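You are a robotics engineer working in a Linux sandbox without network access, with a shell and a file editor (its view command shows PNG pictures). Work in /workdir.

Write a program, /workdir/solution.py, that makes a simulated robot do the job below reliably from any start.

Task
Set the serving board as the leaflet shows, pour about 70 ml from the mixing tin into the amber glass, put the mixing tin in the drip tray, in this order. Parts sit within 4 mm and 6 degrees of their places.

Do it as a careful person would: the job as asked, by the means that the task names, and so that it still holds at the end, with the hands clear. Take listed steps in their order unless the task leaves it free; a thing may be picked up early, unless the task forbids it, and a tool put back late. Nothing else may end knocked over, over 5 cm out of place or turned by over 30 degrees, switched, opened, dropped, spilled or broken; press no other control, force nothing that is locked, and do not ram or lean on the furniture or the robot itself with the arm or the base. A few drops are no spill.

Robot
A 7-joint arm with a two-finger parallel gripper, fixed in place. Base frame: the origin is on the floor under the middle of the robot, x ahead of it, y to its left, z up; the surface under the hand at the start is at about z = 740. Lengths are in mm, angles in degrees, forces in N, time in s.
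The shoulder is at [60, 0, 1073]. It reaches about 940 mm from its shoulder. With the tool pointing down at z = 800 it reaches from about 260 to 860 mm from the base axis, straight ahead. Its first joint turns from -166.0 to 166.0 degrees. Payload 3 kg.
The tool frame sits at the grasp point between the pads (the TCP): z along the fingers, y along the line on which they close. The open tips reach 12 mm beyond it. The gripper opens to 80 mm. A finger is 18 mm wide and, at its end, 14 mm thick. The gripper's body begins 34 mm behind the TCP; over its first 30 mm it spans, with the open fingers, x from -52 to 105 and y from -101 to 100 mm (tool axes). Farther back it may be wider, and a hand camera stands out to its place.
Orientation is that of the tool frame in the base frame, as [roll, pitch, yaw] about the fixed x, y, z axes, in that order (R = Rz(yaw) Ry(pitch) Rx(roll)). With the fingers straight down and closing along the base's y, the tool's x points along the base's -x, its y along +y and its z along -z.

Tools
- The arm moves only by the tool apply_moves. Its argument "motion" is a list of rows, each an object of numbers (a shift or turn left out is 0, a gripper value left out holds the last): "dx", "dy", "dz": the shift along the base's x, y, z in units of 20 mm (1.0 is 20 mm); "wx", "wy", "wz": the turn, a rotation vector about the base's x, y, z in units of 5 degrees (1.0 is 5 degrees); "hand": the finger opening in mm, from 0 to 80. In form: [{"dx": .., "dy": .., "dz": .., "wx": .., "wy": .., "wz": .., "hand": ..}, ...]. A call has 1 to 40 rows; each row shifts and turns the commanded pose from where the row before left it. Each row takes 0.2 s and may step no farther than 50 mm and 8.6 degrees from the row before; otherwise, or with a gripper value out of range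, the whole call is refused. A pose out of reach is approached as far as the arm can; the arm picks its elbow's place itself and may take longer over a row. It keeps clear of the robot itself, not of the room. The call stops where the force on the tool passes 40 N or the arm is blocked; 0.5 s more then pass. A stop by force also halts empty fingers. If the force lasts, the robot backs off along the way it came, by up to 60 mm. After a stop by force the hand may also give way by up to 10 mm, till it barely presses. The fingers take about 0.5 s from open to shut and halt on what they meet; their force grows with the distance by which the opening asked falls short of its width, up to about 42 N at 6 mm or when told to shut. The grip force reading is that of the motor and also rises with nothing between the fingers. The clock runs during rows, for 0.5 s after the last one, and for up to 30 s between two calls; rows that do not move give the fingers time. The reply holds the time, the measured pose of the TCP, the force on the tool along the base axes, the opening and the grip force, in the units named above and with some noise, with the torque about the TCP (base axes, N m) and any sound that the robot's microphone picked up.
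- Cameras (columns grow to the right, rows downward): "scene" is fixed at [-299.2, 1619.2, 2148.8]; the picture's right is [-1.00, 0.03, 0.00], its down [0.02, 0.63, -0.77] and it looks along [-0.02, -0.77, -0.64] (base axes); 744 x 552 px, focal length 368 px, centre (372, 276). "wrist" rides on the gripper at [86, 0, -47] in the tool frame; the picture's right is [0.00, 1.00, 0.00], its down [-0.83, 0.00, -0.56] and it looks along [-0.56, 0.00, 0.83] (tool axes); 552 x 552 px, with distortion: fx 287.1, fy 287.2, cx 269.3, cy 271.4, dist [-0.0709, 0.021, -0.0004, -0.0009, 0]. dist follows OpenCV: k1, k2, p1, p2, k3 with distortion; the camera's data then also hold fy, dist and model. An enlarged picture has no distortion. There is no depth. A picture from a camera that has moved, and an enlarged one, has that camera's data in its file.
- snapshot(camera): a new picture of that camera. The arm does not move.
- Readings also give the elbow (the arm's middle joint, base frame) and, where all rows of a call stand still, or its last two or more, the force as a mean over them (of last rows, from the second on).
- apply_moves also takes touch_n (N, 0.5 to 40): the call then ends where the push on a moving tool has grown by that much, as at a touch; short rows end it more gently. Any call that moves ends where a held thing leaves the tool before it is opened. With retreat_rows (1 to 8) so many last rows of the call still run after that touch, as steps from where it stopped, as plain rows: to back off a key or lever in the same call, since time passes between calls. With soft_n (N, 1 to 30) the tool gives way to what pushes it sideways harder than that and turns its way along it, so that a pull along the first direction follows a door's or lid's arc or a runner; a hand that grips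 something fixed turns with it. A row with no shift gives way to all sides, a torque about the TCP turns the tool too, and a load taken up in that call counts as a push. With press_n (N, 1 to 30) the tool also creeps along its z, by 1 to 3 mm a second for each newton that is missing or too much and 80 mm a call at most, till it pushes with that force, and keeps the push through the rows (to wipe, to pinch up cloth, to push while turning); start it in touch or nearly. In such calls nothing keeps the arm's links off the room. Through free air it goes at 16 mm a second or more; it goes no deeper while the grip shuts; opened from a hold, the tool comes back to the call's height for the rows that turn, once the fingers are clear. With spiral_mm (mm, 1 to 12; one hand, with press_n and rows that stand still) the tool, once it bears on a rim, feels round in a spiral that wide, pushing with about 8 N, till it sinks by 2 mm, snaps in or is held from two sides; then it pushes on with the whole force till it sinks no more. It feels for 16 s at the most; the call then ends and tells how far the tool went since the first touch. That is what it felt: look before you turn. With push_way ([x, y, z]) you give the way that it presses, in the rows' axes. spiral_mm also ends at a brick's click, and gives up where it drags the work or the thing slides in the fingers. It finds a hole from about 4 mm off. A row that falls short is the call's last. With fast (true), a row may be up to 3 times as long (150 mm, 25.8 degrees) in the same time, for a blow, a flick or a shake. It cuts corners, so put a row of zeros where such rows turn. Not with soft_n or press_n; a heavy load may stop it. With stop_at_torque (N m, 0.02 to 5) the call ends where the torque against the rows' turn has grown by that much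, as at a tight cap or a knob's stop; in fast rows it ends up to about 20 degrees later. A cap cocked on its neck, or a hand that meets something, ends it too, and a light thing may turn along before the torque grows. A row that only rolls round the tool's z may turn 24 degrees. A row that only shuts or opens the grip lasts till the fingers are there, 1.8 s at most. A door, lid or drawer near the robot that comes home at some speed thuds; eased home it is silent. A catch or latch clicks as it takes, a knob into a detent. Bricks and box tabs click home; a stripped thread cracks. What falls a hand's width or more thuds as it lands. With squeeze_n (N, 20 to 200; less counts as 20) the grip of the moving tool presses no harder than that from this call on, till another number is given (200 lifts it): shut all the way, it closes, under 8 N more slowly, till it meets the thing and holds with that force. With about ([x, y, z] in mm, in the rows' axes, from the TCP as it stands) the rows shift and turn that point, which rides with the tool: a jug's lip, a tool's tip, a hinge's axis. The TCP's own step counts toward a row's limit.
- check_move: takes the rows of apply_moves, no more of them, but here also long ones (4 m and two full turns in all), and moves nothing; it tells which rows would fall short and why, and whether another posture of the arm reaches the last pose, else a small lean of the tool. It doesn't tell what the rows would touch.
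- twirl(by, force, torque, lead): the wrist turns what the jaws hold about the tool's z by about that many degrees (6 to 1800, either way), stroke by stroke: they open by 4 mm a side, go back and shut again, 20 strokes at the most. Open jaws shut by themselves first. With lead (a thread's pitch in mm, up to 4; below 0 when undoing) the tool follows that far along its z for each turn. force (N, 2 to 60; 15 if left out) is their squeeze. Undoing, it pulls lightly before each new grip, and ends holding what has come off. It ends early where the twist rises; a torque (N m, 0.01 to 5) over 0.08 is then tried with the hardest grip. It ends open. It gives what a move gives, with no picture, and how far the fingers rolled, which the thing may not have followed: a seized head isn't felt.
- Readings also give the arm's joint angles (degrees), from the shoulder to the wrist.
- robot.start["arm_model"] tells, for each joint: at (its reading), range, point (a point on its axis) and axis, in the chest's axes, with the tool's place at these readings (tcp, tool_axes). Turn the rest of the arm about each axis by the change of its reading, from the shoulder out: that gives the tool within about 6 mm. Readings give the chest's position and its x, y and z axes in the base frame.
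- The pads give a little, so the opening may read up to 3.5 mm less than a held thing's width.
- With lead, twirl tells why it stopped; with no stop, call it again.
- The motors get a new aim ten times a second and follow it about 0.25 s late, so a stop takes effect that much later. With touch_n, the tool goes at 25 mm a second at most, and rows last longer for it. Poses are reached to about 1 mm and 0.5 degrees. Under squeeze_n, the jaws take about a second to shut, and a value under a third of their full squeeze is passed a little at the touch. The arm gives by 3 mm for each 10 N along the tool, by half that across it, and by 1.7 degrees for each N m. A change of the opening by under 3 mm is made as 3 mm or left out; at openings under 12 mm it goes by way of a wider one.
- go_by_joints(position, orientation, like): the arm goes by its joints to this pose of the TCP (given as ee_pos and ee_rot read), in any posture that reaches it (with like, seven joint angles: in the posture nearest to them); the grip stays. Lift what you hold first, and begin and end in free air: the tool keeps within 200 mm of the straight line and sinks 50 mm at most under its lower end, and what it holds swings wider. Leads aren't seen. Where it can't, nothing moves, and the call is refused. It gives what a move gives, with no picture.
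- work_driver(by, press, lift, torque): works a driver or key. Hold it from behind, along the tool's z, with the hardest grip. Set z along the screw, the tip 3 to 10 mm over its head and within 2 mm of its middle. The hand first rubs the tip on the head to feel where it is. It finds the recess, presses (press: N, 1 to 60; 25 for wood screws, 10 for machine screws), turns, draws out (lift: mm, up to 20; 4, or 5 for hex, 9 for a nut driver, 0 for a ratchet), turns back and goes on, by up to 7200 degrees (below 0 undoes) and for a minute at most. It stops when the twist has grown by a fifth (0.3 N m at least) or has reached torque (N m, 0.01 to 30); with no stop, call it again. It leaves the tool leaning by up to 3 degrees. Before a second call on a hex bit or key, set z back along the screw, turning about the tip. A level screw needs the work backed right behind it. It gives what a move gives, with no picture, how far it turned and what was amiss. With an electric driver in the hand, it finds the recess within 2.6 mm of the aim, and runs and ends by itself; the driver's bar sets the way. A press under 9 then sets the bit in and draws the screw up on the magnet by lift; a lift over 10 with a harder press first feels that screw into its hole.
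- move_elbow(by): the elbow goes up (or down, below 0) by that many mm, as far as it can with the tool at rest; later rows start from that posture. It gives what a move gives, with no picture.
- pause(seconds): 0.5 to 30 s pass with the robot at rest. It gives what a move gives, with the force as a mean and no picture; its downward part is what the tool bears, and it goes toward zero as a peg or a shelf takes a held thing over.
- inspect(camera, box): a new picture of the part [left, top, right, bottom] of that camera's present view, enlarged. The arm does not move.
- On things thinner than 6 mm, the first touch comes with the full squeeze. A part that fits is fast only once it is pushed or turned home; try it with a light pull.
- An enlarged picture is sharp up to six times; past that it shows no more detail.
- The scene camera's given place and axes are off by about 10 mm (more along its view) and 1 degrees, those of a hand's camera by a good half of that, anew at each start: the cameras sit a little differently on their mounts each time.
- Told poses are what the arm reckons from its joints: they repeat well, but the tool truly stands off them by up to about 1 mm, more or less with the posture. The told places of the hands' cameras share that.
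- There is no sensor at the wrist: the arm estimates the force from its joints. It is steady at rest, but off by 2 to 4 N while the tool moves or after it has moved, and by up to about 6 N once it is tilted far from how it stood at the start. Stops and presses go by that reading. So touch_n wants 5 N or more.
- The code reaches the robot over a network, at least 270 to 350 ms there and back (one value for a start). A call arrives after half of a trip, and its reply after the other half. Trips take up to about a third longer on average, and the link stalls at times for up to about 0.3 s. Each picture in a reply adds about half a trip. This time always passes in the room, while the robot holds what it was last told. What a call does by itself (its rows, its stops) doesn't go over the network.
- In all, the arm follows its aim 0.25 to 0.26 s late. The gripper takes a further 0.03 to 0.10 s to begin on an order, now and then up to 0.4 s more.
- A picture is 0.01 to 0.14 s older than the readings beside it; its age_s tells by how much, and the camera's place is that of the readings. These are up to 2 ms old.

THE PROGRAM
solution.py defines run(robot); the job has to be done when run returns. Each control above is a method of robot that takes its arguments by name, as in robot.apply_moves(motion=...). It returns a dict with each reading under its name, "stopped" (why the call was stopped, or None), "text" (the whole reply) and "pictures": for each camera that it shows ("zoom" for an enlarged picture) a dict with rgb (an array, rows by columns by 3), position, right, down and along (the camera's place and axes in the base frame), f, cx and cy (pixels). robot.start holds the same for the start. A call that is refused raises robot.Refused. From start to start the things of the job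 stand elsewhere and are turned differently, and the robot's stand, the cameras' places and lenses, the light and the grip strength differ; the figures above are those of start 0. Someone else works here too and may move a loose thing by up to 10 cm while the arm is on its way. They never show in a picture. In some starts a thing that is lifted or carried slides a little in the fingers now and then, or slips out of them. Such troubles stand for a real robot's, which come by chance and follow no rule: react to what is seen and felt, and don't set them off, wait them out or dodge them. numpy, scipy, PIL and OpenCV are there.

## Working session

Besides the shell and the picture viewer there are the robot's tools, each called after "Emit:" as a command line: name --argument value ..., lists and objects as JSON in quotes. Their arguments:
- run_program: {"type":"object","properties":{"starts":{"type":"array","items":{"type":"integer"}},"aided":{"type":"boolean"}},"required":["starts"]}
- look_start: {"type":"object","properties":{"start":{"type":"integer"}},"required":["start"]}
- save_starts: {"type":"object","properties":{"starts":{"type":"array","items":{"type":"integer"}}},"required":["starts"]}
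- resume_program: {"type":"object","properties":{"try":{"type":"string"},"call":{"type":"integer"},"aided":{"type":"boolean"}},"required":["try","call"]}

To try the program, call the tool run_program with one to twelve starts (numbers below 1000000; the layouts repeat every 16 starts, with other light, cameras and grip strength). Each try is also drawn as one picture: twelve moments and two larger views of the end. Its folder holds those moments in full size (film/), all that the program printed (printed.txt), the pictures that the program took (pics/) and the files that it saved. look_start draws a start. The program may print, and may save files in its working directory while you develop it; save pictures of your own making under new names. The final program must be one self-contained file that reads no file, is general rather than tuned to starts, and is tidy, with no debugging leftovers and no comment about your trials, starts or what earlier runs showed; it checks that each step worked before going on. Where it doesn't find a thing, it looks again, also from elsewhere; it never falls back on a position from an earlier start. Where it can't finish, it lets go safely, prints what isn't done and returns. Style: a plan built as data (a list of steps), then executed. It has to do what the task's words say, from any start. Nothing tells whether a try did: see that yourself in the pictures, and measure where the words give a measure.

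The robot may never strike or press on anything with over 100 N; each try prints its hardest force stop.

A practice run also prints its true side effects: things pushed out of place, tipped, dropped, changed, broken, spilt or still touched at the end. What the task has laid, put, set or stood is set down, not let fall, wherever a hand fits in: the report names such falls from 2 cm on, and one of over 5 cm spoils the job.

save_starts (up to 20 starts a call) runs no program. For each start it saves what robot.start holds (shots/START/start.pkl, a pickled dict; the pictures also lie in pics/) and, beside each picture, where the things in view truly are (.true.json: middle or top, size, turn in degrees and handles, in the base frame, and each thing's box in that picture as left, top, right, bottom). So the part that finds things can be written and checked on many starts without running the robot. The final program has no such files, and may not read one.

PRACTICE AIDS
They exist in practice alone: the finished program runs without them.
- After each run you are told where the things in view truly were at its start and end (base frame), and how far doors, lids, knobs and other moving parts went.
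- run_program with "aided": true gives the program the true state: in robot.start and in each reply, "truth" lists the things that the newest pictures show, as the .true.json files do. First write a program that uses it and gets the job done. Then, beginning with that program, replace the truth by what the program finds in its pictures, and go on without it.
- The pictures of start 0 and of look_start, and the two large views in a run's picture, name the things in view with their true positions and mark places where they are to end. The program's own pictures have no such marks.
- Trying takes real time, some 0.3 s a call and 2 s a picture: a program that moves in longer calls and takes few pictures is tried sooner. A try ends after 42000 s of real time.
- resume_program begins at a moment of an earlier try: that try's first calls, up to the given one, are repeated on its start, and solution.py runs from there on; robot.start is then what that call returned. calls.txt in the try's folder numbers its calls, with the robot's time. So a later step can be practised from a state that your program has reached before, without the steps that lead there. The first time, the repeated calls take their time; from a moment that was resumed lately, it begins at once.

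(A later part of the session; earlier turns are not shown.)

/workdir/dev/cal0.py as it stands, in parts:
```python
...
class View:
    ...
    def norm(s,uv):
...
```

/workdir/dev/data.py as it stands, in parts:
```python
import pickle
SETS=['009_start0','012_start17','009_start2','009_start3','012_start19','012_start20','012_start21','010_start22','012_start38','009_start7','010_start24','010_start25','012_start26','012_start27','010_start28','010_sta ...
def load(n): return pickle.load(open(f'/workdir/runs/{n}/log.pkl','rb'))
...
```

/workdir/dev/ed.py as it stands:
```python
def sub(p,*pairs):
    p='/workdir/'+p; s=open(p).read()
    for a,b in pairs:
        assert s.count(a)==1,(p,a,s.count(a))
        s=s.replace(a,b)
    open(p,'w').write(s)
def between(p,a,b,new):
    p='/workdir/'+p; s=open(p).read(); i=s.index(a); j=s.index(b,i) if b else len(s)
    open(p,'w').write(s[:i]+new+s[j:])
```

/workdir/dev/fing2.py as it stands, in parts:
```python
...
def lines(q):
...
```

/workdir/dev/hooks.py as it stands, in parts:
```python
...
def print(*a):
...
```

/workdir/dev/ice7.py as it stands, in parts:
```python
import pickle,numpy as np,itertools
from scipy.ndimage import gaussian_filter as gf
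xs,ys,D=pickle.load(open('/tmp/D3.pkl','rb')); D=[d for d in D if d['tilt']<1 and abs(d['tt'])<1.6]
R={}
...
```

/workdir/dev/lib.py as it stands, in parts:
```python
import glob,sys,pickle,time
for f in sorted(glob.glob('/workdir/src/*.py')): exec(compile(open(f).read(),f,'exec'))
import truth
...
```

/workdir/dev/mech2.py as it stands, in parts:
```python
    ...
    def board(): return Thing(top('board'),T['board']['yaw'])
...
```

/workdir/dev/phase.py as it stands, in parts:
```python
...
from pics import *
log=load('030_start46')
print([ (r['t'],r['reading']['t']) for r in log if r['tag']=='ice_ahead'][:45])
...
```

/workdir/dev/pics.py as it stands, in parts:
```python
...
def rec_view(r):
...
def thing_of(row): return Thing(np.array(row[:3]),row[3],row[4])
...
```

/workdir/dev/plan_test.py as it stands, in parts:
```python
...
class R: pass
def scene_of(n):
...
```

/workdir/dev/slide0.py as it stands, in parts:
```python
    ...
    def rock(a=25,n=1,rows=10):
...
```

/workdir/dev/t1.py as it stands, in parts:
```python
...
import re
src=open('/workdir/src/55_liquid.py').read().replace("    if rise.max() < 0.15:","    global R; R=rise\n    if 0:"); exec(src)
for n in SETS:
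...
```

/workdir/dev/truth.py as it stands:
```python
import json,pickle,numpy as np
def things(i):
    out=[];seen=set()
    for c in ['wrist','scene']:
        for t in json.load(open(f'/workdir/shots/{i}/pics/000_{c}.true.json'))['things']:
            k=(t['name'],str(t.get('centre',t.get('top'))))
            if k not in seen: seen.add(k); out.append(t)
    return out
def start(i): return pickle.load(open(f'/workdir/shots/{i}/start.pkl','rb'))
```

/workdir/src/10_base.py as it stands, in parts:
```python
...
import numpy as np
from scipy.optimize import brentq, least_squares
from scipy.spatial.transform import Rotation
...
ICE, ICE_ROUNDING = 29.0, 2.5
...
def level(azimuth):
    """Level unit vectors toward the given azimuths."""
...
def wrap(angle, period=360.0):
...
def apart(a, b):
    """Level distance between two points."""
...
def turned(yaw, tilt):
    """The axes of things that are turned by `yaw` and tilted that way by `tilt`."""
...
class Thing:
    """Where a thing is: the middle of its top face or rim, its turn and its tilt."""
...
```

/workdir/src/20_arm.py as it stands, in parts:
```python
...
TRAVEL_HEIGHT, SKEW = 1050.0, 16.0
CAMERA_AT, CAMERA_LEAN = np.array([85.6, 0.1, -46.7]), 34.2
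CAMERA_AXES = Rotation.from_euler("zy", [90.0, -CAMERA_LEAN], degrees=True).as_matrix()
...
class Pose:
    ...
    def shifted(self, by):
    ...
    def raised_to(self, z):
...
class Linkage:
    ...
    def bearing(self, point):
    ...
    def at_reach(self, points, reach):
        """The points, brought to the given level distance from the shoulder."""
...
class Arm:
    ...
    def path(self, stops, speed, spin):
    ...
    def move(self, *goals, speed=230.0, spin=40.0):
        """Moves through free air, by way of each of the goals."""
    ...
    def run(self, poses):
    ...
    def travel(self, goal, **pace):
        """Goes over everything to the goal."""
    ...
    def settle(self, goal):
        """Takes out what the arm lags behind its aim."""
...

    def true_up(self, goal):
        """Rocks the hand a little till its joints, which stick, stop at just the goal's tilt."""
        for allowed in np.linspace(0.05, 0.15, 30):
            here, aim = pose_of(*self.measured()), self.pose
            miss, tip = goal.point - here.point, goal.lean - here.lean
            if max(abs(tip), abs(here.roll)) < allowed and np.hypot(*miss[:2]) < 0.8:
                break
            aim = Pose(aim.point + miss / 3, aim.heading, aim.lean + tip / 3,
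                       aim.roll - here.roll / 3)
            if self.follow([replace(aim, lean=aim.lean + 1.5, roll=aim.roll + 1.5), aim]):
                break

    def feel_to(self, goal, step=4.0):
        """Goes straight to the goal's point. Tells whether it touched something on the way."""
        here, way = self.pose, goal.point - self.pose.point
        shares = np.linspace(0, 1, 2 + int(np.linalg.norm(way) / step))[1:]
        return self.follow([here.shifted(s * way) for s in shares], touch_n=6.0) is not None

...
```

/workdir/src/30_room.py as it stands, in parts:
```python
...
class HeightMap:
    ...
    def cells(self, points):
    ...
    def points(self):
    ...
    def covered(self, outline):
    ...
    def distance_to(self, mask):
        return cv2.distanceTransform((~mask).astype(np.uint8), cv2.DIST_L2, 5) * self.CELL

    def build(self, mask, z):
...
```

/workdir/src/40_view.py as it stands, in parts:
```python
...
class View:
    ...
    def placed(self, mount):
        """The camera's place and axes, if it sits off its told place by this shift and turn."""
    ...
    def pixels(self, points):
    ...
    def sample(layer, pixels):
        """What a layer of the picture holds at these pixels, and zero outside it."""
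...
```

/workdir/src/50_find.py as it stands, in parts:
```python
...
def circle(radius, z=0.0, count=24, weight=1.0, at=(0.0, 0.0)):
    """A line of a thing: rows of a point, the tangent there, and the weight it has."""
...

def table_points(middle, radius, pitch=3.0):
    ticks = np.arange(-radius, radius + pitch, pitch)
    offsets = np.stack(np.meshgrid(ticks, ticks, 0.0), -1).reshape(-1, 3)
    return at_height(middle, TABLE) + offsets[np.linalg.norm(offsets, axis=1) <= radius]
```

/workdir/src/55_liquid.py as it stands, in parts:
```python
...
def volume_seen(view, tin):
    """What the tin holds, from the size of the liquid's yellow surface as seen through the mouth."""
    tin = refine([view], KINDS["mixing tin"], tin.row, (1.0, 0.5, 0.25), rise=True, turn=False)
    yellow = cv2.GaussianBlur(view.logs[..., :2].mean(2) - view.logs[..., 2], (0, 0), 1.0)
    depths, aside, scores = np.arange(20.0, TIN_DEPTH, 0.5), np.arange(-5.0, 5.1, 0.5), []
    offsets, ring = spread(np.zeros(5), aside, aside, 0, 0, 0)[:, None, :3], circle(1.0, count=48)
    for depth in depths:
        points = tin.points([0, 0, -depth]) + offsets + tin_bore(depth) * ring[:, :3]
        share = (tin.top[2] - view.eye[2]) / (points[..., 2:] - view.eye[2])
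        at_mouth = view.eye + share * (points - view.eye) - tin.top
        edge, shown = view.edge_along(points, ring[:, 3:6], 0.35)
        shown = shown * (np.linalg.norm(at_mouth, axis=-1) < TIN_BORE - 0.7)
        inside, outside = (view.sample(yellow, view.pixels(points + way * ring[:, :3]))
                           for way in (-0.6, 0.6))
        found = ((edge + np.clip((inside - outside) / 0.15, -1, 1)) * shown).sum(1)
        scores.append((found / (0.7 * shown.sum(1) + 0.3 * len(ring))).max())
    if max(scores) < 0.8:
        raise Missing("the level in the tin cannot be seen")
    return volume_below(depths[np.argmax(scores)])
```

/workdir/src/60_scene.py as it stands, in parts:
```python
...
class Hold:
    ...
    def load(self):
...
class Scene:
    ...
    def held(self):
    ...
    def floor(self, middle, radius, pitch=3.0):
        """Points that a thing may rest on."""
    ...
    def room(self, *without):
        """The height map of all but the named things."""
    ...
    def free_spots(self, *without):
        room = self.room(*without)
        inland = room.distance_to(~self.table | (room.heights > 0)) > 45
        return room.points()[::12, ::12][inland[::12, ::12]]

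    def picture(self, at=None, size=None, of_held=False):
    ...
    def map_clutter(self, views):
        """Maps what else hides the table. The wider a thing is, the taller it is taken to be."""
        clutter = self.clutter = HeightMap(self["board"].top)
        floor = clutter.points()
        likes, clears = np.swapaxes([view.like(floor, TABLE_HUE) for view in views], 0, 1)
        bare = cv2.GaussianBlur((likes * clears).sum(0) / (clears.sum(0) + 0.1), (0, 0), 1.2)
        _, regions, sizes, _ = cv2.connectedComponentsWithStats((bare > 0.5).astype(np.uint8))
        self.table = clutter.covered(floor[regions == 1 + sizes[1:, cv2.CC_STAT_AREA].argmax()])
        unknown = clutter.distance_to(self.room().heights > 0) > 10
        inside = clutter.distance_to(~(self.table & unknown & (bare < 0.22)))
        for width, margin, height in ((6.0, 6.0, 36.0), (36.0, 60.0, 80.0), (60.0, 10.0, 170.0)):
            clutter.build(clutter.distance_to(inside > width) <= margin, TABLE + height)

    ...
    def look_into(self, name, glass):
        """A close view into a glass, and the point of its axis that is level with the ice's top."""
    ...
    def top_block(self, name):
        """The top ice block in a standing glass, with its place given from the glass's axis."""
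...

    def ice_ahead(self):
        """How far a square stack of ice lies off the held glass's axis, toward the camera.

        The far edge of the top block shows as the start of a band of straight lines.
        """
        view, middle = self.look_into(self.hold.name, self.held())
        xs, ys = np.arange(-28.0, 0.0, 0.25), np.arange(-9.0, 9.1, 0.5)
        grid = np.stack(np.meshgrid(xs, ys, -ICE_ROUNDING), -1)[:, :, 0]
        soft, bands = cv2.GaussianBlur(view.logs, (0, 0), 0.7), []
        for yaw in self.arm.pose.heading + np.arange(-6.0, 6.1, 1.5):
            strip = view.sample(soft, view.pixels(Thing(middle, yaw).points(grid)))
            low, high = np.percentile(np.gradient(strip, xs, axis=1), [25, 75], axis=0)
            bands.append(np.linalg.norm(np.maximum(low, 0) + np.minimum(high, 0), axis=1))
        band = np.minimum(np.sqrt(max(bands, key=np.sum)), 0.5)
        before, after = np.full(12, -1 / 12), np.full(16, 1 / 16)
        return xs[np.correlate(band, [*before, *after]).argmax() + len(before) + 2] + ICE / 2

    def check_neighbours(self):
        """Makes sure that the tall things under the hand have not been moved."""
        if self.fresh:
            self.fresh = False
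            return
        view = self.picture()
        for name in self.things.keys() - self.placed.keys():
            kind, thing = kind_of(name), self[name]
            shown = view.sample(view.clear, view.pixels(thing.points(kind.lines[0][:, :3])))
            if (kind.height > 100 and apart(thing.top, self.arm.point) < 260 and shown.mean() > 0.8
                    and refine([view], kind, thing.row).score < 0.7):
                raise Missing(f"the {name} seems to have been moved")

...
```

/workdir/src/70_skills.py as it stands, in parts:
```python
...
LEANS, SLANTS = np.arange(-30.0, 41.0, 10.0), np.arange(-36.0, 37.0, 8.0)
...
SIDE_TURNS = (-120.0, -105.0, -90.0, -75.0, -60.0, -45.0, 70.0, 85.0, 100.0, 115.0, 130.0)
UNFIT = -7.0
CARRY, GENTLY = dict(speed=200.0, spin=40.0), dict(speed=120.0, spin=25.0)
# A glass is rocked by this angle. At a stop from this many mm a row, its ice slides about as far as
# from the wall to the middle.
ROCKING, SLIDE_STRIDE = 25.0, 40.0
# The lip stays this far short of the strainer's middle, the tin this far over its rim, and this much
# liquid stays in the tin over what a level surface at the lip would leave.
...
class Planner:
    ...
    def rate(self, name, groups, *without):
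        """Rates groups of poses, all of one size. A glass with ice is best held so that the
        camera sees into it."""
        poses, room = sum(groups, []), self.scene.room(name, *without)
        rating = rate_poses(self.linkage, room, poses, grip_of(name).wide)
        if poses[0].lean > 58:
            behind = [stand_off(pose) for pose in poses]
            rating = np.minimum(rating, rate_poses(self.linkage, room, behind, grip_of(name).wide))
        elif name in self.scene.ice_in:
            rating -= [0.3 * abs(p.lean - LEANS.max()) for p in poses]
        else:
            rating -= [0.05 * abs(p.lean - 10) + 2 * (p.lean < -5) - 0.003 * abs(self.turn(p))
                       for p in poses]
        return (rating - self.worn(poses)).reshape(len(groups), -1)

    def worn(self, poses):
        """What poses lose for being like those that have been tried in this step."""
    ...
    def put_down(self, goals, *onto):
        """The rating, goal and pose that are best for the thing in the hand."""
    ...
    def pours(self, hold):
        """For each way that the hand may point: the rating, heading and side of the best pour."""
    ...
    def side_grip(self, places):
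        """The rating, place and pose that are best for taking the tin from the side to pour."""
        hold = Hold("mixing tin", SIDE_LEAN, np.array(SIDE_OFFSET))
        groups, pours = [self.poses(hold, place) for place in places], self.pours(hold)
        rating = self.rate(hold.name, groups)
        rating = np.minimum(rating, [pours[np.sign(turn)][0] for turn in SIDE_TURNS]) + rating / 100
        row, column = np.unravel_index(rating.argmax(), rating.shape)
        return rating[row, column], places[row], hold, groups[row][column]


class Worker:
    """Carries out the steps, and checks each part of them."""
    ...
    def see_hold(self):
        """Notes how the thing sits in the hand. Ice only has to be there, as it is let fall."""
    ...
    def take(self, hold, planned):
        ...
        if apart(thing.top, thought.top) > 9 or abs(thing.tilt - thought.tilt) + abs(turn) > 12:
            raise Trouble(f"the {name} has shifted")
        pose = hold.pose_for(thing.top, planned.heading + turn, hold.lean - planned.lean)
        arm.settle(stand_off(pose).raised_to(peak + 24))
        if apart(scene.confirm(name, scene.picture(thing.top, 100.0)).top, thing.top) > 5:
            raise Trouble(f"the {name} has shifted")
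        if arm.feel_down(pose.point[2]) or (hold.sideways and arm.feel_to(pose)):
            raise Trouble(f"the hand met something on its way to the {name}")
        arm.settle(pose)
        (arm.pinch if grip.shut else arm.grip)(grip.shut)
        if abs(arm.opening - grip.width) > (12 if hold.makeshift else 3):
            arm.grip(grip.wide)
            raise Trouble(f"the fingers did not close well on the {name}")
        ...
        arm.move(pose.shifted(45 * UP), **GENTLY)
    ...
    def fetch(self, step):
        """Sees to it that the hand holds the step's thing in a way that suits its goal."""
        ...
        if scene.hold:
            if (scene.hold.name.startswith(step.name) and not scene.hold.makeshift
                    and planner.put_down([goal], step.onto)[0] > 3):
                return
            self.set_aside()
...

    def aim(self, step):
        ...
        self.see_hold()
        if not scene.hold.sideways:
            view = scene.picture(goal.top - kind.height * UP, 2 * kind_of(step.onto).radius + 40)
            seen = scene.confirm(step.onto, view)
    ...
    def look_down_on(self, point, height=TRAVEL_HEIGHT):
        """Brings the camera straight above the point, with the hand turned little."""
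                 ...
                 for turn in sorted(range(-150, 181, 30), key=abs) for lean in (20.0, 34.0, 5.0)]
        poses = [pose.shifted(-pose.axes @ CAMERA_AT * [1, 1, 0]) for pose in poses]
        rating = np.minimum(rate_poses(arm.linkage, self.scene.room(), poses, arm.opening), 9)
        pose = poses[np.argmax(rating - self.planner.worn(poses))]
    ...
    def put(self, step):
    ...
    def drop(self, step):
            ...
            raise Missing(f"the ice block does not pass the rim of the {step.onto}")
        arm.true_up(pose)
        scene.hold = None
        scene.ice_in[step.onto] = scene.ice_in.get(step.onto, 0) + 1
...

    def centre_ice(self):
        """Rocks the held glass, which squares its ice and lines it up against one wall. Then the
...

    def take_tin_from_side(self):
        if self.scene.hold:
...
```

```bash
cd /workdir && cat dev/plan_test.py; cat runs/038_*/policy.txt | grep '^jerk' | head -50; python -c "
import pickle
xs,ys,D=pickle.load(open('/tmp/D3.pkl','rb')); print(xs[:3],xs[-3:],len(D)); print({k:v for k,v in D[0].items() if k!='S'})"; cat dev/ice5.py | head -30; cat dev/pics.py
```

```text
import sys; sys.path.insert(0,'/workdir/dev')
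from lib import *
class R: pass
def scene_of(n):
    log=load(n); m=mount_of(n,log); T,ice=truth_of(log,11); r=R(); r.start=log[0]
    w=Worker(r); S=w.scene; V=[view_of(x,m) for x in log if x['tag']=='survey']
    S.refind_board(V,Thing(np.array(T['board']['centre'])+[8,-6,12],T['board']['yaw'])); S.identify(V,[]); S.map_clutter(V+[view_of(x,m) for x in log if x['tag']=='sweep'])
    return w,T,ice
def one(n):
    t0=time.time(); w,T,ice=scene_of(n); S,P=w.scene,w.planner
    errs={k:round(min(apart(kind_of(k).middle(t),x['centre']) for x in (ice if k.startswith('ice block') else [T[k]]))) for k,t in S.things.items()}
    out=f"{n[4:]:8} found {len(errs)} maxerr {max(errs.values())} {time.time()-t0:.0f}s\n    "; t0=time.time()
    for st in PLAN:
        if st.skill is Worker.pour:
            r,_,h,p=P.side_grip([S['mixing tin']]); out+=f"\n    side {r:.0f} turn {P.turn(p):.0f} pours "+str({k:(round(v[0]),round(wrap(v[1]-P.linkage.bearing(S['strainer'].top))),v[2]) for k,v in P.pours(h).items()})
            if r<7:
                sp=w.spots('mixing tin',S['board'].top)[:240]; r,pl,h,p=P.side_grip(sp[::1+len(sp)//80]); out+=f" staged {r:.0f} at {pl.top[:2]} top {P.top_grip('mixing tin',pl)[0]:.0f}"; S.things['mixing tin']=pl
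            w.arm.aim=(p.point,p.axes); S.hold=h; out+=f" tray direct {P.put_down([PLAN[-1].goal(S)],'drip tray')[0]:.0f} "; S.hold=None
            continue
        if st.skill is Worker.right_ice:
            if S.ice_in[st.onto]==1:
                home=PLAN[st.onto=='amber glass']; S[st.onto].yaw=S['board'].yaw; r,h,p=P.top_grip(st.onto,home.goal(S),'board'); out+=f"[ICE {r:.0f}/{p.lean:.0f} turn {P.turn(p):.0f}] "
            continue
        g=st.goal(S); names=[k for k in S.things if k.rstrip(' 0123456789')==st.name]
        r,h,p=max((P.top_grip(k,g,st.onto) for k in names),key=lambda x:x[0])
        out+=f"{st.name[:3]} {r:.0f}/{p.lean:.0f}"+(f"T{h.lean:.0f}" if p.lean!=h.lean else '')+' '
        if r<3: out+=f"(no tin {P.top_grip(h.name,g,st.onto,'mixing tin')[0]:.0f}) "
        if st.skill is Worker.drop: del S.things[h.name]; S.ice_in[st.onto]=S.ice_in.get(st.onto,0)+1
        else: S.things[st.name]=g
    return out+f'{time.time()-t0:.0f}s'
if __name__=='__main__':
    from multiprocessing import Pool
    cv2.setNumThreads(1)
    with Pool(2) as p:
        for o in p.imap(one,[s for s in SETS if len(sys.argv)<2 or any(s.endswith('start'+a) for a in sys.argv[1:])]): print(o,flush=True)
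jerk 40.9>3/4/4 36.8>-1/-1/-0 | y [ 0 -1  0] yaw [-2 -1  2]
jerk 42.4>7/7/7 44.2>1/1/1 | y [0 0 0] yaw [-1 -1 -1]
jerk 46.6>-2/-1/0 | y [-1 -1 -1] yaw [-6 -5 -5]
jerk 46.9>5/6/7 48.0>-4/-3/-2 41.2>7/8/9 46.1>-0/1/2 37.0>-1/0/2 38.1>-1/1/2 39.0>-1/-0/1 | y [-2 -1 -2] yaw [-5 -3 -2]
jerk 48.0>3/4/5 46.6>-3/-2/-1 | y [-1  0  0] yaw [-5 -4 -3]
jerk 48.0>3/5/6 48.0>-3/-2/0 | y [-2 -1 -1] yaw [-6 -5 -3]
jerk 48.0>-2/-1/-0 | y [-1 -2 -2] yaw [-3 -4 -2]
jerk 48.0>0/1/2 47.0>-1/-1/0 | y [ 0 -1 -1] yaw [-4 -4  3]
jerk 48.0>-2/-1/0 | y [-1 -1 -1] yaw [-4 -4  3]
jerk 48.0>4/4/6 48.0>-1/-0/1 48.0>-8/-7/-5 48.0>7/8/9 48.0>0/1/3 45.7>-4/-3/-2 43.8>7/8/9 48.0>5/6/7 | y [-1  0  0] yaw [-5 -5 -5]
jerk 48.0>1/2/4 46.4>-1/0/1 44.0>-4/-2/-1 | y [0 0 0] yaw [-3 -3 -2]
jerk 48.0>0/1/2 46.0>-6/-6/-5 47.0>7/8/9 47.6>0/1/3 40.4>-0/1/2 41.0>-6/-4/-4 40.9>7/8/9 43.7>0/1/3 | y [-1  0 -1] yaw [-2 -3 -2]
jerk 44.6>3/4/5 41.6>2/3/4 42.6>1/2/3 42.3>-2/-1/-1 | y [-2 -2 -3] yaw [-2 -2 -1]
jerk 48.0>5/6/7 48.0>3/4/4 48.0>0/1/3 48.0>-5/-4/-3 48.0>7/8/9 48.0>4/5/5 48.0>-3/-2/-0 | y [-2 -1 -1] yaw [2 2 2]
[30.   29.75 29.5 ] [-3.25 -3.5  -3.75] 146
{'n': '030_start42', 'k': 359, 'c': 2, 'lean': np.float64(10.0), 'name': 'soda glass', 'edge': np.float64(8.68167325886721), 'tt': np.float64(1.691174602748793), 'tilt': 0, 'yaw': np.float64(-0.2651731523249907)}
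import sys; sys.path.insert(0,'/workdir/dev')
from ice3 import *
D=[]
xs,ys=np.arange(30.,-4,-.25),np.arange(-13,13.1,.5); G=np.stack(np.meshgrid(xs,ys,-2.5),-1)[:,:,0]
for runs,tag in ((R30,'ice_ahead'),([f'029_start{k}' for k in (2,4,6,8)],'top_block')):
  for n in runs:
    for r in load(n):
        if r['tag']!=tag or not r['hold'] or r['hold'][1]<35: continue
        name=r['hold'][0]; g=thing_of(r['hold'][3]); T=r['truth']; tg=[t for t in T if t['name']==name][0]
        cs=sorted([t for t in T if t['name']=='ice block' and apart(t['centre'],tg['centre'])<25 and abs(t['centre'][2]-tg['centre'][2])<60],key=lambda t:t['centre'][2])
        v=rec_view(r); h=pose_of(None,Rotation.from_euler('xyz',r['reading']['ee_rot'],degrees=True).as_matrix()).heading
        if abs(wrap(cs[-1]['yaw']-h,90))>8: continue
        rim=refine([v],KINDS[name],g.row,CLOSE).top; depth=GLASS_HEIGHT-GLASS_FLOOR-len(cs)*ICE; top=rim-depth*UP
        # edge of the top block as seen from the rim's vertical; rim is true to ~0.5
        true=np.subtract(cs[-1]['centre'],tg['centre'])@level(h); tt=(rim-tg['centre'])@level(h)
        S=np.array([v.sample(v.logs,v.pixels(Thing(top,h+180+y).points(G))) for y in np.arange(-7.5,7.6,1.5)],np.float16)
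        D.append(dict(n=n,k=r['n'],c=len(cs),name=name,edge=14.5-true,tt=tt,tilt=tg['tilt'],S=S,yaw=wrap(cs[-1]['yaw']-h,90)))
pickle.dump((xs,ys,D),open('/tmp/D2.pkl','wb')); print(len(D))
import sys; sys.path.insert(0,'/workdir/dev')
from lib import *
def rec_view(r):
    p=dict(r['pic']); p['rgb']=cv2.imdecode(p['rgb'],1); return View(p,r['hiding'],r['mount'])
def draw(v,thing,kind,col):
    im=v.rgb
    for u in v.pixels(thing.points(np.vstack(kind.lines)[:,:3])): cv2.circle(im,(int(round(u[0]*4)),int(round(u[1]*4))),6,col,-1,cv2.LINE_AA,2)
def thing_of(row): return Thing(np.array(row[:3]),row[3],row[4])
if __name__=='__main__':
    ims=[]
    for a in sys.argv[1:]:
        n,ns=a.split(':'); log=load(n)
        for r in log:
            if str(r['n']) in ns.split(',') or r['tag'] in ns.split(','):
                v=rec_view(r); v.rgb=v.rgb.copy(); v.rgb[v.clear==0]//=2
                if r['hold'] and r['tag']=='check_hold': draw(v,thing_of(r['hold'][3]),kind_of(r['hold'][0]),(255,0,255))
                im=cv2.resize(v.rgb,(400,400),interpolation=cv2.INTER_AREA); cv2.putText(im,f"{n[4:]} {r['n']} {r['tag']}",(4,14),0,.5,(0,255,255)); ims.append(im)
    grid(ims[:16],4); print(len(ims))
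```

```bash
cd /workdir && cp -r src src_v1 && cat > /tmp/e1.py <<'EOF'
import sys; sys.path.insert(0,'/workdir/dev')
from ed import *
sub('src/10_base.py',("from scipy.optimize","from scipy.ndimage import gaussian_filter\nfrom scipy.optimize"))
between('src/20_arm.py','    def true_up','    def feel_to','')
sub('src/30_room.py',("""        return cv2.distanceTransform((~mask).astype(np.uint8), cv2.DIST_L2, 5) * self.CELL
""","""        cells = cv2.distanceTransform((~mask).astype(np.uint8), cv2.DIST_L2, 5)
        return np.minimum(cells, self.size) * self.CELL
"""))
sub('src/55_liquid.py',("found = ((edge + np.clip((inside - outside) / 0.15, -1, 1)) * shown).sum(1)","found = ((edge + np.clip((inside - outside) / 0.3, 0, 0.5)) * shown).sum(1)"),("max(scores) < 0.8","max(scores) < 0.65"))
sub('src/50_find.py',("def table_points(",'''def ice_reach(view, middle, azimuth):
    """How far a stack of ice reaches out from a glass's axis, at a side that faces about this way.

    `middle` is level with the stack's top. The side shows as the start of a band of straight lines.
    """
    xs, ys, bands = np.arange(30.0, -4.0, -0.25), np.arange(-9.0, 9.1, 0.5), []
    grid = np.stack(np.meshgrid(xs, ys, -ICE_ROUNDING), -1)[:, :, 0]
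    for yaw in azimuth + np.arange(-7.5, 7.6, 1.5):
        strip = view.sample(view.logs, view.pixels(Thing(middle, yaw).points(grid)))
        low, high = np.percentile(6 * gaussian_filter(strip, (1.5, 1, 0), (0, 2, 0)), [25, 75], 0)
        bands.append(np.linalg.norm(np.maximum(low, 0) + np.minimum(high, 0), axis=1))
    band = np.minimum(np.sqrt(max(bands, key=np.sum)), 0.5)
    outside, inside = np.full(12, -1 / 12), np.full(20, 1 / 20)
    return xs[np.correlate(band, [*outside, *inside]).argmax() + len(outside)] - 0.5


def table_points('''))
between('src/60_scene.py','    def ice_ahead','    def check_neighbours','''    def ice_ahead(self):
        """How far a square stack of ice lies off the held glass's axis, toward the camera."""
        view, middle = self.look_into(self.hold.name, self.held())
        return ICE / 2 - ice_reach(view, middle, self.arm.pose.heading + 180)

    def ice_beyond(self, name, corner):
        """How far any block in a standing glass juts out at the sides next to a corner of the
        stack, as seen from above that corner."""
        view, middle = self.look_into(name, self[name])
        return max(ice_reach(view, middle, corner + side) for side in (-45, 45)) - ICE / 2

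''')
sub('src/60_scene.py',
("""        inland = room.distance_to(~self.table | (room.heights > 0)) > 45
        return room.points()[::12, ::12][inland[::12, ::12]]
""","""        free = (room.distance_to(~self.table) > 90) & (room.distance_to(room.heights > 0) > 45)
        return room.points()[::12, ::12][free[::12, ::12]]
"""),
('''        """Maps what else hides the table. The wider a thing is, the taller it is taken to be."""
''','''        """Maps what else hides the table. The wider a thing is, the taller it is taken to be, and
        all that is behind the table counts as such a thing."""
'''),
("""        self.table = clutter.covered(floor[regions == 1 + sizes[1:, cv2.CC_STAT_AREA].argmax()])
        unknown = clutter.distance_to(self.room().heights > 0) > 10
        inside = clutter.distance_to(~(self.table & unknown & (bare < 0.22)))
""","""        top = floor[regions == 1 + sizes[1:, cv2.CC_STAT_AREA].argmax()]
        self.table = clutter.covered(top)
        behind = clutter.covered(np.vstack([top, 3 * top])) & ~self.table
        unknown = clutter.distance_to(self.room().heights > 0) > 10
        inside = clutter.distance_to(~(behind | self.table & unknown & (bare < 0.22)))
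"""))
sub('src/70_skills.py',
("""# A glass is rocked by this angle. At a stop from this many mm a row, its ice slides about as far as
# from the wall to the middle.
ROCKING, SLIDE_STRIDE = 25.0, 40.0
""","""# A glass is rocked by this angle, and its ice then lies this far from the middle.
ROCKING, AT_WALL = 25.0, 8.2
# Ice begins to slide at a stop from about this many mm a row, and each mm of its way takes so many
# more.
SLIDE_STRIDE, STRIDE_PER_MM, LONGEST_STRIDE = 29.0, 1.4, 48.0
ICE_SLACK, ICE_TWIST, ICE_ROUNDS = 2.9, 4.5, 4
"""),
("""            rating -= [0.3 * abs(p.lean - LEANS.max()) for p in poses]
""","""            rating = np.minimum(rating, [20 if p.lean > 35 else p.lean / 10 - 3 for p in poses])
"""),
("""        rating = np.minimum(rating, [pours[np.sign(turn)][0] for turn in SIDE_TURNS]) + rating / 100
""","""        pours = [pours[np.sign(turn)][0] for turn in SIDE_TURNS]
        rating = np.minimum(rating, pours - np.array([self.worn(g) for g in groups])) + rating / 100
"""),
("""            if (scene.hold.name.startswith(step.name) and not scene.hold.makeshift
                    and planner.put_down([goal], step.onto)[0] > 3):
""","""            needed = 3 if scene.hold.sideways else UNFIT
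            if (scene.hold.name.startswith(step.name) and not scene.hold.makeshift
                    and planner.put_down([goal], step.onto)[0] > needed):
"""),
("        if not scene.hold.sideways:\n            view","        if not (scene.hold.sideways or step.name in scene.ice_in):\n            view"),
("        poses = [pose.shifted(-pose.axes @ CAMERA_AT * [1, 1, 0]) for pose in poses]\n",
 "        eye = CAMERA_AT + CAMERA_AXES @ self.scene.mount[:3]\n        poses = [pose.shifted(-pose.axes @ eye * [1, 1, 0]) for pose in poses]\n"),
("        arm.true_up(pose)\n","        arm.settle(pose)\n"))
between('src/70_skills.py','    def centre_ice','    def take_tin_from_side','''    def rock(self, pose, times):
        """Rocks the held glass, which squares its ice and lines it up against the wall ahead."""
        self.arm.move(pose, **GENTLY)
        swings = ROCKING * np.sin(np.arange(1, 20 * times + 1) * np.pi / 10)
        self.arm.run([replace(pose, lean=pose.lean + swing) for swing in swings])
        self.see_hold()

    def jerk(self, pose, stride):
        """The held glass gathers speed and stops short, so that its ice slides on."""
        way = stride * level(pose.heading)
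        self.arm.move(pose.shifted(-1.5 * way), **GENTLY)
        self.arm.run([pose.shifted(share * way) for share in (-1.3, -0.9, -0.3, 0.5, 1.5)])

    def centre_ice(self):
        """Lines up the ice in the held glass, and slides it to and fro till it is in the middle."""
        arm, scene, linkage = self.arm, self.scene, self.arm.linkage
        here, least = arm.pose.raised_to(TRAVEL_HEIGHT), {-1: SLIDE_STRIDE, 1: SLIDE_STRIDE}
        point = linkage.at_reach(here.point, min(apart(here.point, linkage.shoulder), 600.0))
        heading = linkage.bearing(point) + np.copysign(90, self.planner.turn(here))
        pose = Pose(point, heading, scene.hold.lean)
        arm.travel(pose, **GENTLY)
        for times, allowed in ((5, 1.3), (2, 1.6), (1, 2.0)):
            self.rock(pose, times)
            ahead, bias = AT_WALL, scene.ice_ahead() - AT_WALL
            bias = np.clip(bias - np.clip(bias, -0.7, 0.7), -3.0, 3.0)
            for _ in range(7):
                way = -1 if ahead > 0 else 1
                self.jerk(pose, way * min(least[way] + STRIDE_PER_MM * abs(ahead), LONGEST_STRIDE))
                ahead = scene.ice_ahead() - bias
                if abs(ahead) < allowed:
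                    return
                least[way] -= 0.4 * STRIDE_PER_MM * way * ahead

    def see_ice(self, name):
        """How far the ice in a standing glass lies off its middle, and how it is turned."""
        scene, top, yaw = self.scene, self.scene[name].top, self.scene["board"].yaw
        self.look_down_on(top, top[2] + 45)
        block = scene.top_block(name)
        offs = [np.linalg.norm(block.top) if block.score > 0.75 else AT_WALL]
        return max(offs), wrap(block.yaw - yaw, 90)

    def right_ice(self, step):
        """Sees to it that the ice in a glass lies in its middle and square with the board."""
        scene, name, home = self.scene, step.onto, self.homes[step.onto]
        for rounds in range(ICE_ROUNDS + 1):
            if name not in scene.placed:
                self.put(home)
            off, turn = self.see_ice(name)
            if off < ICE_SLACK and abs(turn) < ICE_TWIST:
                return
            if rounds < ICE_ROUNDS:
                only_turned = off < ICE_SLACK and (rounds or scene.ice_in[name] == 1)
                scene[name].yaw = scene["board"].yaw + (turn if only_turned else turn / 2)
                del scene.placed[name]
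                self.fetch(home)
                if not only_turned:
                    self.centre_ice()
        print(f"The ice in the {name} stays {off:.0f} mm and {turn:.0f} degrees off.")

''')
EOF
python /tmp/e1.py && (time python dev/plan_test.py > /tmp/plan_new.txt 2>&1); cat /tmp/plan_new.txt
```

```text
start0   found 15 maxerr 4 16s
    sod 20/10 amb 19/20 ice 6/0 [ICE 20/40 turn 79] ice 16/10 ice 6/20 ice 17/0 [ICE 20/40 turn -110] ice 15/10 ice 17/0 lim 6/20 str -28/20T-30 (no tin 9) 
    side 15 turn -75 pours {-1: (17, -30, -1), 1: (20, 90, -1)} tray direct -46 mix 18/0 9s
start17  found 15 maxerr 3 16s
    sod 17/20 amb 20/20 ice 6/20 [ICE 20/40 turn 74] ice 6/10 ice 7/30 ice 5/0 [ICE 17/40 turn -116] ice 12/-10 ice 9/-20 lim 6/20 str 15/10 
    side 11 turn -105 pours {-1: (17, -30, -1), 1: (20, 90, -1)} tray direct 3 mix 18/10 9s
start2   found 15 maxerr 2 15s
    sod 20/10 amb 19/10 ice 6/0 [ICE 20/40 turn 62] ice 6/20 ice 11/10 ice 4/30 [ICE 19/40 turn -126] ice 4/30 ice 10/-20 lim 6/10 str 14/10 
    side -2 turn 70 pours {-1: (18, -30, -1), 1: (20, 70, -1)} staged 9 at [361. 571.] top 19 tray direct -10 mix 19/20 10s
start3   found 15 maxerr 4 15s
    sod 15/40 amb 20/20 ice 8/0 [ICE 20/40 turn 74] ice 14/10 ice 7/10 ice 11/10 [ICE 12/40 turn -114] ice 11/-20 ice 4/10 lim 6/20 str 15/10 
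    side -51 turn -45 pours {-1: (17, -30, -1), 1: (20, 70, -1)} staged 15 at [594.5 464.5] top 5 tray direct -55 mix 18/20 9s
start19  found 15 maxerr 3 14s
    sod 16/40 amb 20/20 ice 6/0 [ICE 20/40 turn 74] ice 16/0 ice 13/0 ice 11/-20 [ICE 11/40 turn -114] ice 7/20 ice 4/10 lim 6/20 str 15/0 
    side -50 turn -45 pours {-1: (17, -30, -1), 1: (20, 70, -1)} staged 15 at [592.9 464.7] top 6 tray direct -55 mix 18/20 10s
start20  found 15 maxerr 5 14s
    sod 18/10 amb 19/20 ice 6/20 [ICE 18/40 turn 71] ice 4/10 ice 5/30 ice 4/30 [ICE 20/40 turn -118] ice 3/30 ice 7/-20 lim 6/10 str 15/10 
    side 15 turn -45 pours {-1: (18, -30, -1), 1: (20, 80, -1)} tray direct -6 mix 19/10 8s
start21  found 15 maxerr 2 17s
    sod 20/10 amb 19/20 ice 6/10 [ICE 20/40 turn 67] ice 4/0 ice 2/-20 (no tin 2) ice 2/-20 (no tin 2) [ICE 5/40 turn -30] ice -14/-30 (no tin -14) ice -27/30 (no tin -27) lim 6/10 str 16/20 
    side 1 turn 70 pours {-1: (19, -30, -1), 1: (20, 70, -1)} staged 15 at [387.7 693. ] top 16 tray direct -17 mix 16/10 12s
start22  found 15 maxerr 3 15s
    sod 20/10 amb 19/20 ice 6/10 [ICE 20/40 turn 72] ice 5/10 ice 16/10 ice 4/10 [ICE 20/40 turn -117] ice 15/30 ice 11/30 lim 6/20 str 15/20 
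    side -2 turn 70 pours {-1: (16, -30, -1), 1: (20, 90, -1)} staged 15 at [491.8 346.2] top 20 tray direct -8 mix 20/10 10s
start38  found 15 maxerr 2 15s
    sod 20/10 amb 19/20 ice 5/30 [ICE 20/40 turn 72] ice 5/10 ice 5/10 ice 15/10 [ICE 20/40 turn -117] ice 5/10 ice 16/30 lim 6/20 str 15/20 
    side -2 turn 70 pours {-1: (16, -30, -1), 1: (20, 90, -1)} staged 15 at [490.8 346.5] top 20 tray direct -7 mix 20/10 10s
start7   found 15 maxerr 2 14s
    sod 20/20 amb 19/10 ice 5/0 [ICE 20/40 turn 74] ice 5/20 ice 5/20 ice 5/20 [ICE 20/40 turn -115] ice 14/30 ice -1/30 (no tin -1) lim 6/10 str 3/32T-20 
    side 12 turn -45 pours {-1: (16, -30, -1), 1: (20, 90, -1)} tray direct -27 mix 20/10 9s
start24  found 15 maxerr 1 15s
    sod 19/20 amb 17/10 ice 6/10 [ICE 15/40 turn -22] ice 16/10 ice 6/10 ice 17/0 [ICE 20/40 turn 162] ice 13/30 ice 16/30 lim 5/10 str 16/10 
    side 11 turn 70 pours {-1: (18, -120, -1), 1: (11, 100, 1)} tray direct -22 mix 20/10 9s
start25  found 15 maxerr 2 15s
    sod 19/20 amb 19/10 ice 6/20 [ICE 20/40 turn 118] ice 11/0 ice 6/10 ice 16/10 [ICE 20/40 turn -72] ice 15/20 ice 16/20 lim 6/10 str 13/20 
    side 12 turn -60 pours {-1: (15, -120, 1), 1: (20, 110, -1)} tray direct -55 mix 17/20 9s
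start26  found 15 maxerr 3 15s
    sod 16/40 amb 17/10 ice 7/10 [ICE 17/40 turn 179] ice 7/10 ice 16/10 ice 6/20 [ICE 5/40 turn 89] ice 6/20 ice 15/30 lim 3/10 (no tin 3) str 16/0 
    side 15 turn 70 pours {-1: (19, -100, 1), 1: (19, 100, -1)} tray direct -13 mix 20/10 9s
start27  found 15 maxerr 3 16s
    sod 20/20 amb 19/20 ice 7/10 [ICE 19/40 turn 80] ice 6/10 ice 16/10 ice 5/20 [ICE 20/40 turn -111] ice 5/20 ice 14/30 lim 1/-10 (no tin 6) str 16/20 
    side 12 turn 70 pours {-1: (14, -20, -1), 1: (20, 100, -1)} tray direct -17 mix 20/10 9s
start28  found 15 maxerr 3 17s
    sod 17/30 amb 19/30 ice 6/10 [ICE 20/40 turn 74] ice 5/20 ice 7/30 ice 4/30 [ICE 20/40 turn -115] ice 3/30 ice 11/-20 lim 6/20 str 18/10 
    side -21 turn 70 pours {-1: (17, -30, -1), 1: (20, 90, -1)} staged 15 at [446.5 525.8] top 18 tray direct -10 mix 19/30 10s
start29  found 15 maxerr 2 16s
    sod 16/30 amb 19/10 ice 7/10 [ICE 20/40 turn 78] ice 6/0 ice 6/20 ice 5/20 [ICE 20/40 turn -110] ice 5/30 ice 14/30 lim 5/-20 str 17/10 
    side 14 turn -45 pours {-1: (17, -30, -1), 1: (20, 90, -1)} tray direct -16 mix 20/10 9s
start30  found 15 maxerr 3 17s
    sod 18/10 amb 20/20 ice 6/0 [ICE 20/40 turn 78] ice 16/10 ice 6/10 ice 7/30 [ICE 20/40 turn -111] ice 6/10 ice 15/0 lim 5/-20 str -21/70T20 (no tin 16) 
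    side 4 turn 70 pours {-1: (17, -30, -1), 1: (20, 90, -1)} staged 15 at [258.8 451.5] top 17 tray direct -41 mix 17/0 11s
start31  found 15 maxerr 2 16s
    sod 21/10 amb 17/10 ice 6/10 [ICE 20/40 turn -106] ice 6/0 ice 16/0 ice 5/30 [ICE 20/40 turn 83] ice 3/40 (no tin 3) ice 12/40 lim 6/20 str 15/0 
    side 15 turn -60 pours {-1: (20, -70, 1), 1: (-12, 110, -1)} tray direct -40 mix 17/20 9s
real	3m45.569s
user	7m22.697s
sys	0m1.977s
```

```bash
cd /workdir && cat > /tmp/hm.py <<'EOF'
import sys; sys.path.insert(0,'/workdir/dev')
from plan_test import *
ims=[]
for n in [s for s in SETS if any(s.endswith('start'+a) for a in sys.argv[1:])]:
    w,T,ice=scene_of(n); S=w.scene; H=S.room().heights
    im=cv2.applyColorMap(np.clip((H-720)*1.3,0,255).astype(np.uint8),cv2.COLORMAP_JET)[...,::-1].copy()
    cs,_=cv2.findContours(S.table.astype(np.uint8),cv2.RETR_EXTERNAL,cv2.CHAIN_APPROX_SIMPLE); cv2.drawContours(im,cs,-1,(255,255,255),1)
    cv2.circle(im,tuple(int(x) for x in S.clutter.cells([0,0])),6,(255,0,255),-1)
    ims.append(im[::-1]); print(n,len(S.free_spots()))
grid(ims,2)
EOF
python /tmp/hm.py 21 31 7 29; sed 's#/workdir/src/#/workdir/src_v1/#' dev/lib.py > /tmp/lib.py; sed "s#sys.path.insert(0,'/workdir/dev')#sys.path[:0]=['/tmp','/workdir/dev']#" dev/plan_test.py > /tmp/pt_old.py; python /tmp/pt_old.py 21 31 7 27
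```

```text
012_start21 72
009_start7 68
010_start29 63
012_start31 72
start21  found 15 maxerr 2 15s
    sod 20/10 amb 19/20 ice 6/10 [ICE 20/40 turn 67] ice 17/10 ice 5/20 ice 13/30 [ICE 10/20 turn -120] ice 3/40 ice -27/30 (no tin -27) lim 6/10 str 16/20 
    side 1 turn 70 pours {-1: (19, -30, -1), 1: (20, 70, -1)} staged 15 at [195.7 549. ] top 18 tray direct -46 mix 16/10 9s
start7   found 15 maxerr 2 14s
    sod 20/20 amb 19/10 ice 6/20 [ICE 20/40 turn 74] ice 6/20 ice 17/10 ice 16/0 [ICE 20/40 turn -115] ice 9/40 ice 13/40 lim 6/10 str 3/32T-20 
    side 12 turn -45 pours {-1: (16, -30, -1), 1: (20, 90, -1)} tray direct -27 mix 20/10 7s
start27  found 15 maxerr 3 14s
    sod 20/20 amb 19/20 ice 7/10 [ICE 19/40 turn 80] ice 17/10 ice 6/0 ice 17/10 [ICE 20/40 turn -111] ice 13/40 ice 16/30 lim 1/-10 (no tin 6) str 16/20 
    side 12 turn 70 pours {-1: (14, -20, -1), 1: (20, 100, -1)} tray direct -17 mix 20/10 7s
start31  found 15 maxerr 2 13s
    sod 21/10 amb 17/10 ice 6/0 [ICE 20/40 turn -106] ice 17/10 ice 6/0 ice 17/10 [ICE 20/40 turn 83] ice 16/0 ice 17/20 lim 6/20 str 15/0 
    side 15 turn -60 pours {-1: (20, -70, 1), 1: (-12, 110, -1)} tray direct -40 mix 17/20 6s
```

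View /workdir/dev/v.png

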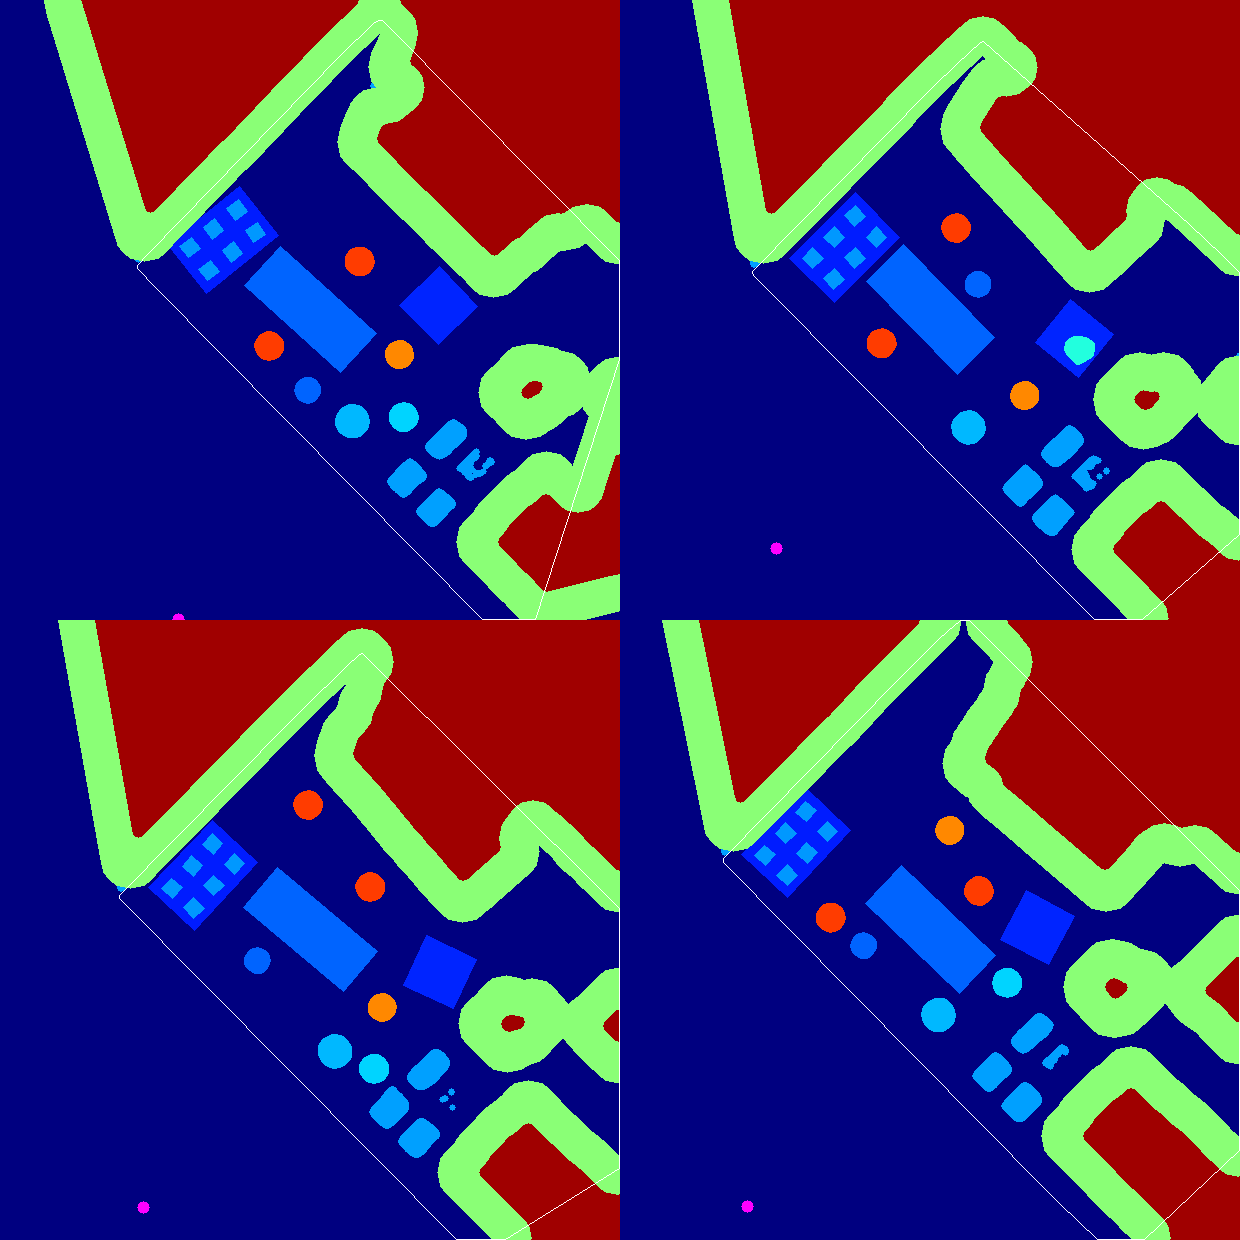

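```bash
cd /workdir && cat > /tmp/e2.py <<'EOF'
import sys; sys.path.insert(0,'/workdir/dev')
from ed import *
sub('src/60_scene.py',
('''        """Maps what else hides the table. The wider a thing is, the taller it is taken to be, and
        all that is behind the table counts as such a thing."""
''','''        """Maps what else hides the table. The wider a thing is, the taller it is taken to be, and
        what hides the table's far edge is taken to go on behind it."""
'''),
("""        unknown = clutter.distance_to(self.room().heights > 0) > 10
        inside = clutter.distance_to(~(behind | self.table & unknown & (bare < 0.22)))
""","""        hidden = self.table & (bare < 0.22) & (clutter.distance_to(self.room().heights > 0) > 10)
        hidden |= behind & (clutter.distance_to(clutter.distance_to(~hidden) > 14) < 130)
        inside = clutter.distance_to(~hidden)
"""))
EOF
python /tmp/e2.py; cat dev/replay.py; cat > /tmp/hm2.py <<'EOF'
import sys; sys.path.insert(0,'/workdir/dev')
from plan_test import *
from pics import rec_view, thing_of
ims=[]
def show(S):
    H=S.room().heights
    im=cv2.applyColorMap(np.clip((H-720)*1.3,0,255).astype(np.uint8),cv2.COLORMAP_JET)[...,::-1].copy()
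    cs,_=cv2.findContours(S.table.astype(np.uint8),cv2.RETR_EXTERNAL,cv2.CHAIN_APPROX_SIMPLE); cv2.drawContours(im,cs,-1,(255,255,255),1)
    ims.append(cv2.resize(im[::-1],(440,440)))
for n in ['030_start45','030_start44','030_start46','030_start47','030_start42','030_start43']:
    log=load(n); r=R(); r.start=load('009_start0')[0]; w=Worker(r); S=w.scene
    first=next(x for x in log if x['tag']!='survey'); S.things={k:thing_of(v) for k,v in first['things'].items()}
    V=[rec_view(dict(x,mount=first['mount'])) for x in log[:log.index(first)]]
    S.map_clutter(V); show(S)
grid(ims,3)
EOF
python /tmp/hm2.py; grep -n "met something\|stopped" runs/030_start45/trace.txt | tail -12
```

```text
import sys; sys.path.insert(0,'/workdir/dev')
from pics import *
import pickle
class FakeRobot:
    Refused=RuntimeError
    def __init__(s,n):
        k=int(n.split('start')[1])%16; s.start=pickle.load(open(f'/workdir/shots/{k}/start.pkl','rb'))
def scene_at(n,call):
    log=[r for r in load(n) if r['n']<=call]; w=Worker(FakeRobot(n)); s=w.scene; r=log[-1]
    s.things={k:thing_of(v) for k,v in r['things'].items()}; s.mount=r['mount']
    last=max(i for i,x in enumerate(log) if x['tag']=='survey'); first=last
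    while first and log[first-1]['tag']=='survey': first-=1
    views=[]
    for x in log[first:last+1]:
        if 'dist' in x['pic']: x=dict(x,mount=s.mount); views.append(rec_view(x))
    now=s.things; nxt=[x for x in load(n) if x['n']>log[last]['n'] and 'board' in x['things']]
    s.things={k:thing_of(v) for k,v in nxt[0]['things'].items()} if nxt else now
    s.map_clutter(views); s.things=now
    w.arm.reading=r['reading']; w.arm.aim=w.arm.measured()
    if r['hold']: s.hold=Hold(*r['hold'][:3])
    return w
def show_room(s,*without,file='/workdir/dev/v.png'):
    h=s.room(*without).heights; im=cv2.applyColorMap(np.clip((h-735)*1.5,0,255).astype(np.uint8),cv2.COLORMAP_JET); im[h==0]=40; im[(h==0)&s.table]=90
    cv2.imwrite(file,cv2.resize(im[::-1],None,fx=1.3,fy=1.3,interpolation=cv2.INTER_NEAREST))
123:   [774|448] stopped: in row 13: the force on the tool changed by as much  [-0.7, 0.5, 2.9] [355.7, 550.5, 907.3]
131:   [795|460] stopped: in row 20: the force on the tool changed by as much  [-0.7, -3.5, 2.3] [507.6, 387.7, 811.0]
132:Trouble with 70 ml in the amber glass: the hand met something on its way to the mixing tin.
136:   [812|471] stopped: in row 20: the force on the tool changed by as much  [-1.4, -2.5, 1.7] [508.0, 386.8, 811.7]
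137:Trouble with 70 ml in the amber glass: the hand met something on its way to the mixing tin.
141:   [830|482] stopped: in row 21: the force on the tool changed by as much  [-0.6, -2.6, 2.6] [509.0, 387.3, 812.1]
142:Trouble with 70 ml in the amber glass: the hand met something on its way to the mixing tin.
146:   [848|493] stopped: in row 20: the force on the tool changed by as much  [-1.3, -3.4, 1.1] [507.2, 387.9, 811.4]
147:Trouble with 70 ml in the amber glass: the hand met something on its way to the mixing tin.
151:   [866|504] stopped: in row 20: the force on the tool changed by as much  [-0.8, -2.3, 1.5] [507.4, 386.8, 811.7]
152:Trouble with 70 ml in the amber glass: the hand met something on its way to the mixing tin.
166:   [940|542] stopped: in row 14: the force on the tool changed by as much  [-1.6, -2.5, 1.7] [594.3, 466.1, 817.5]
```

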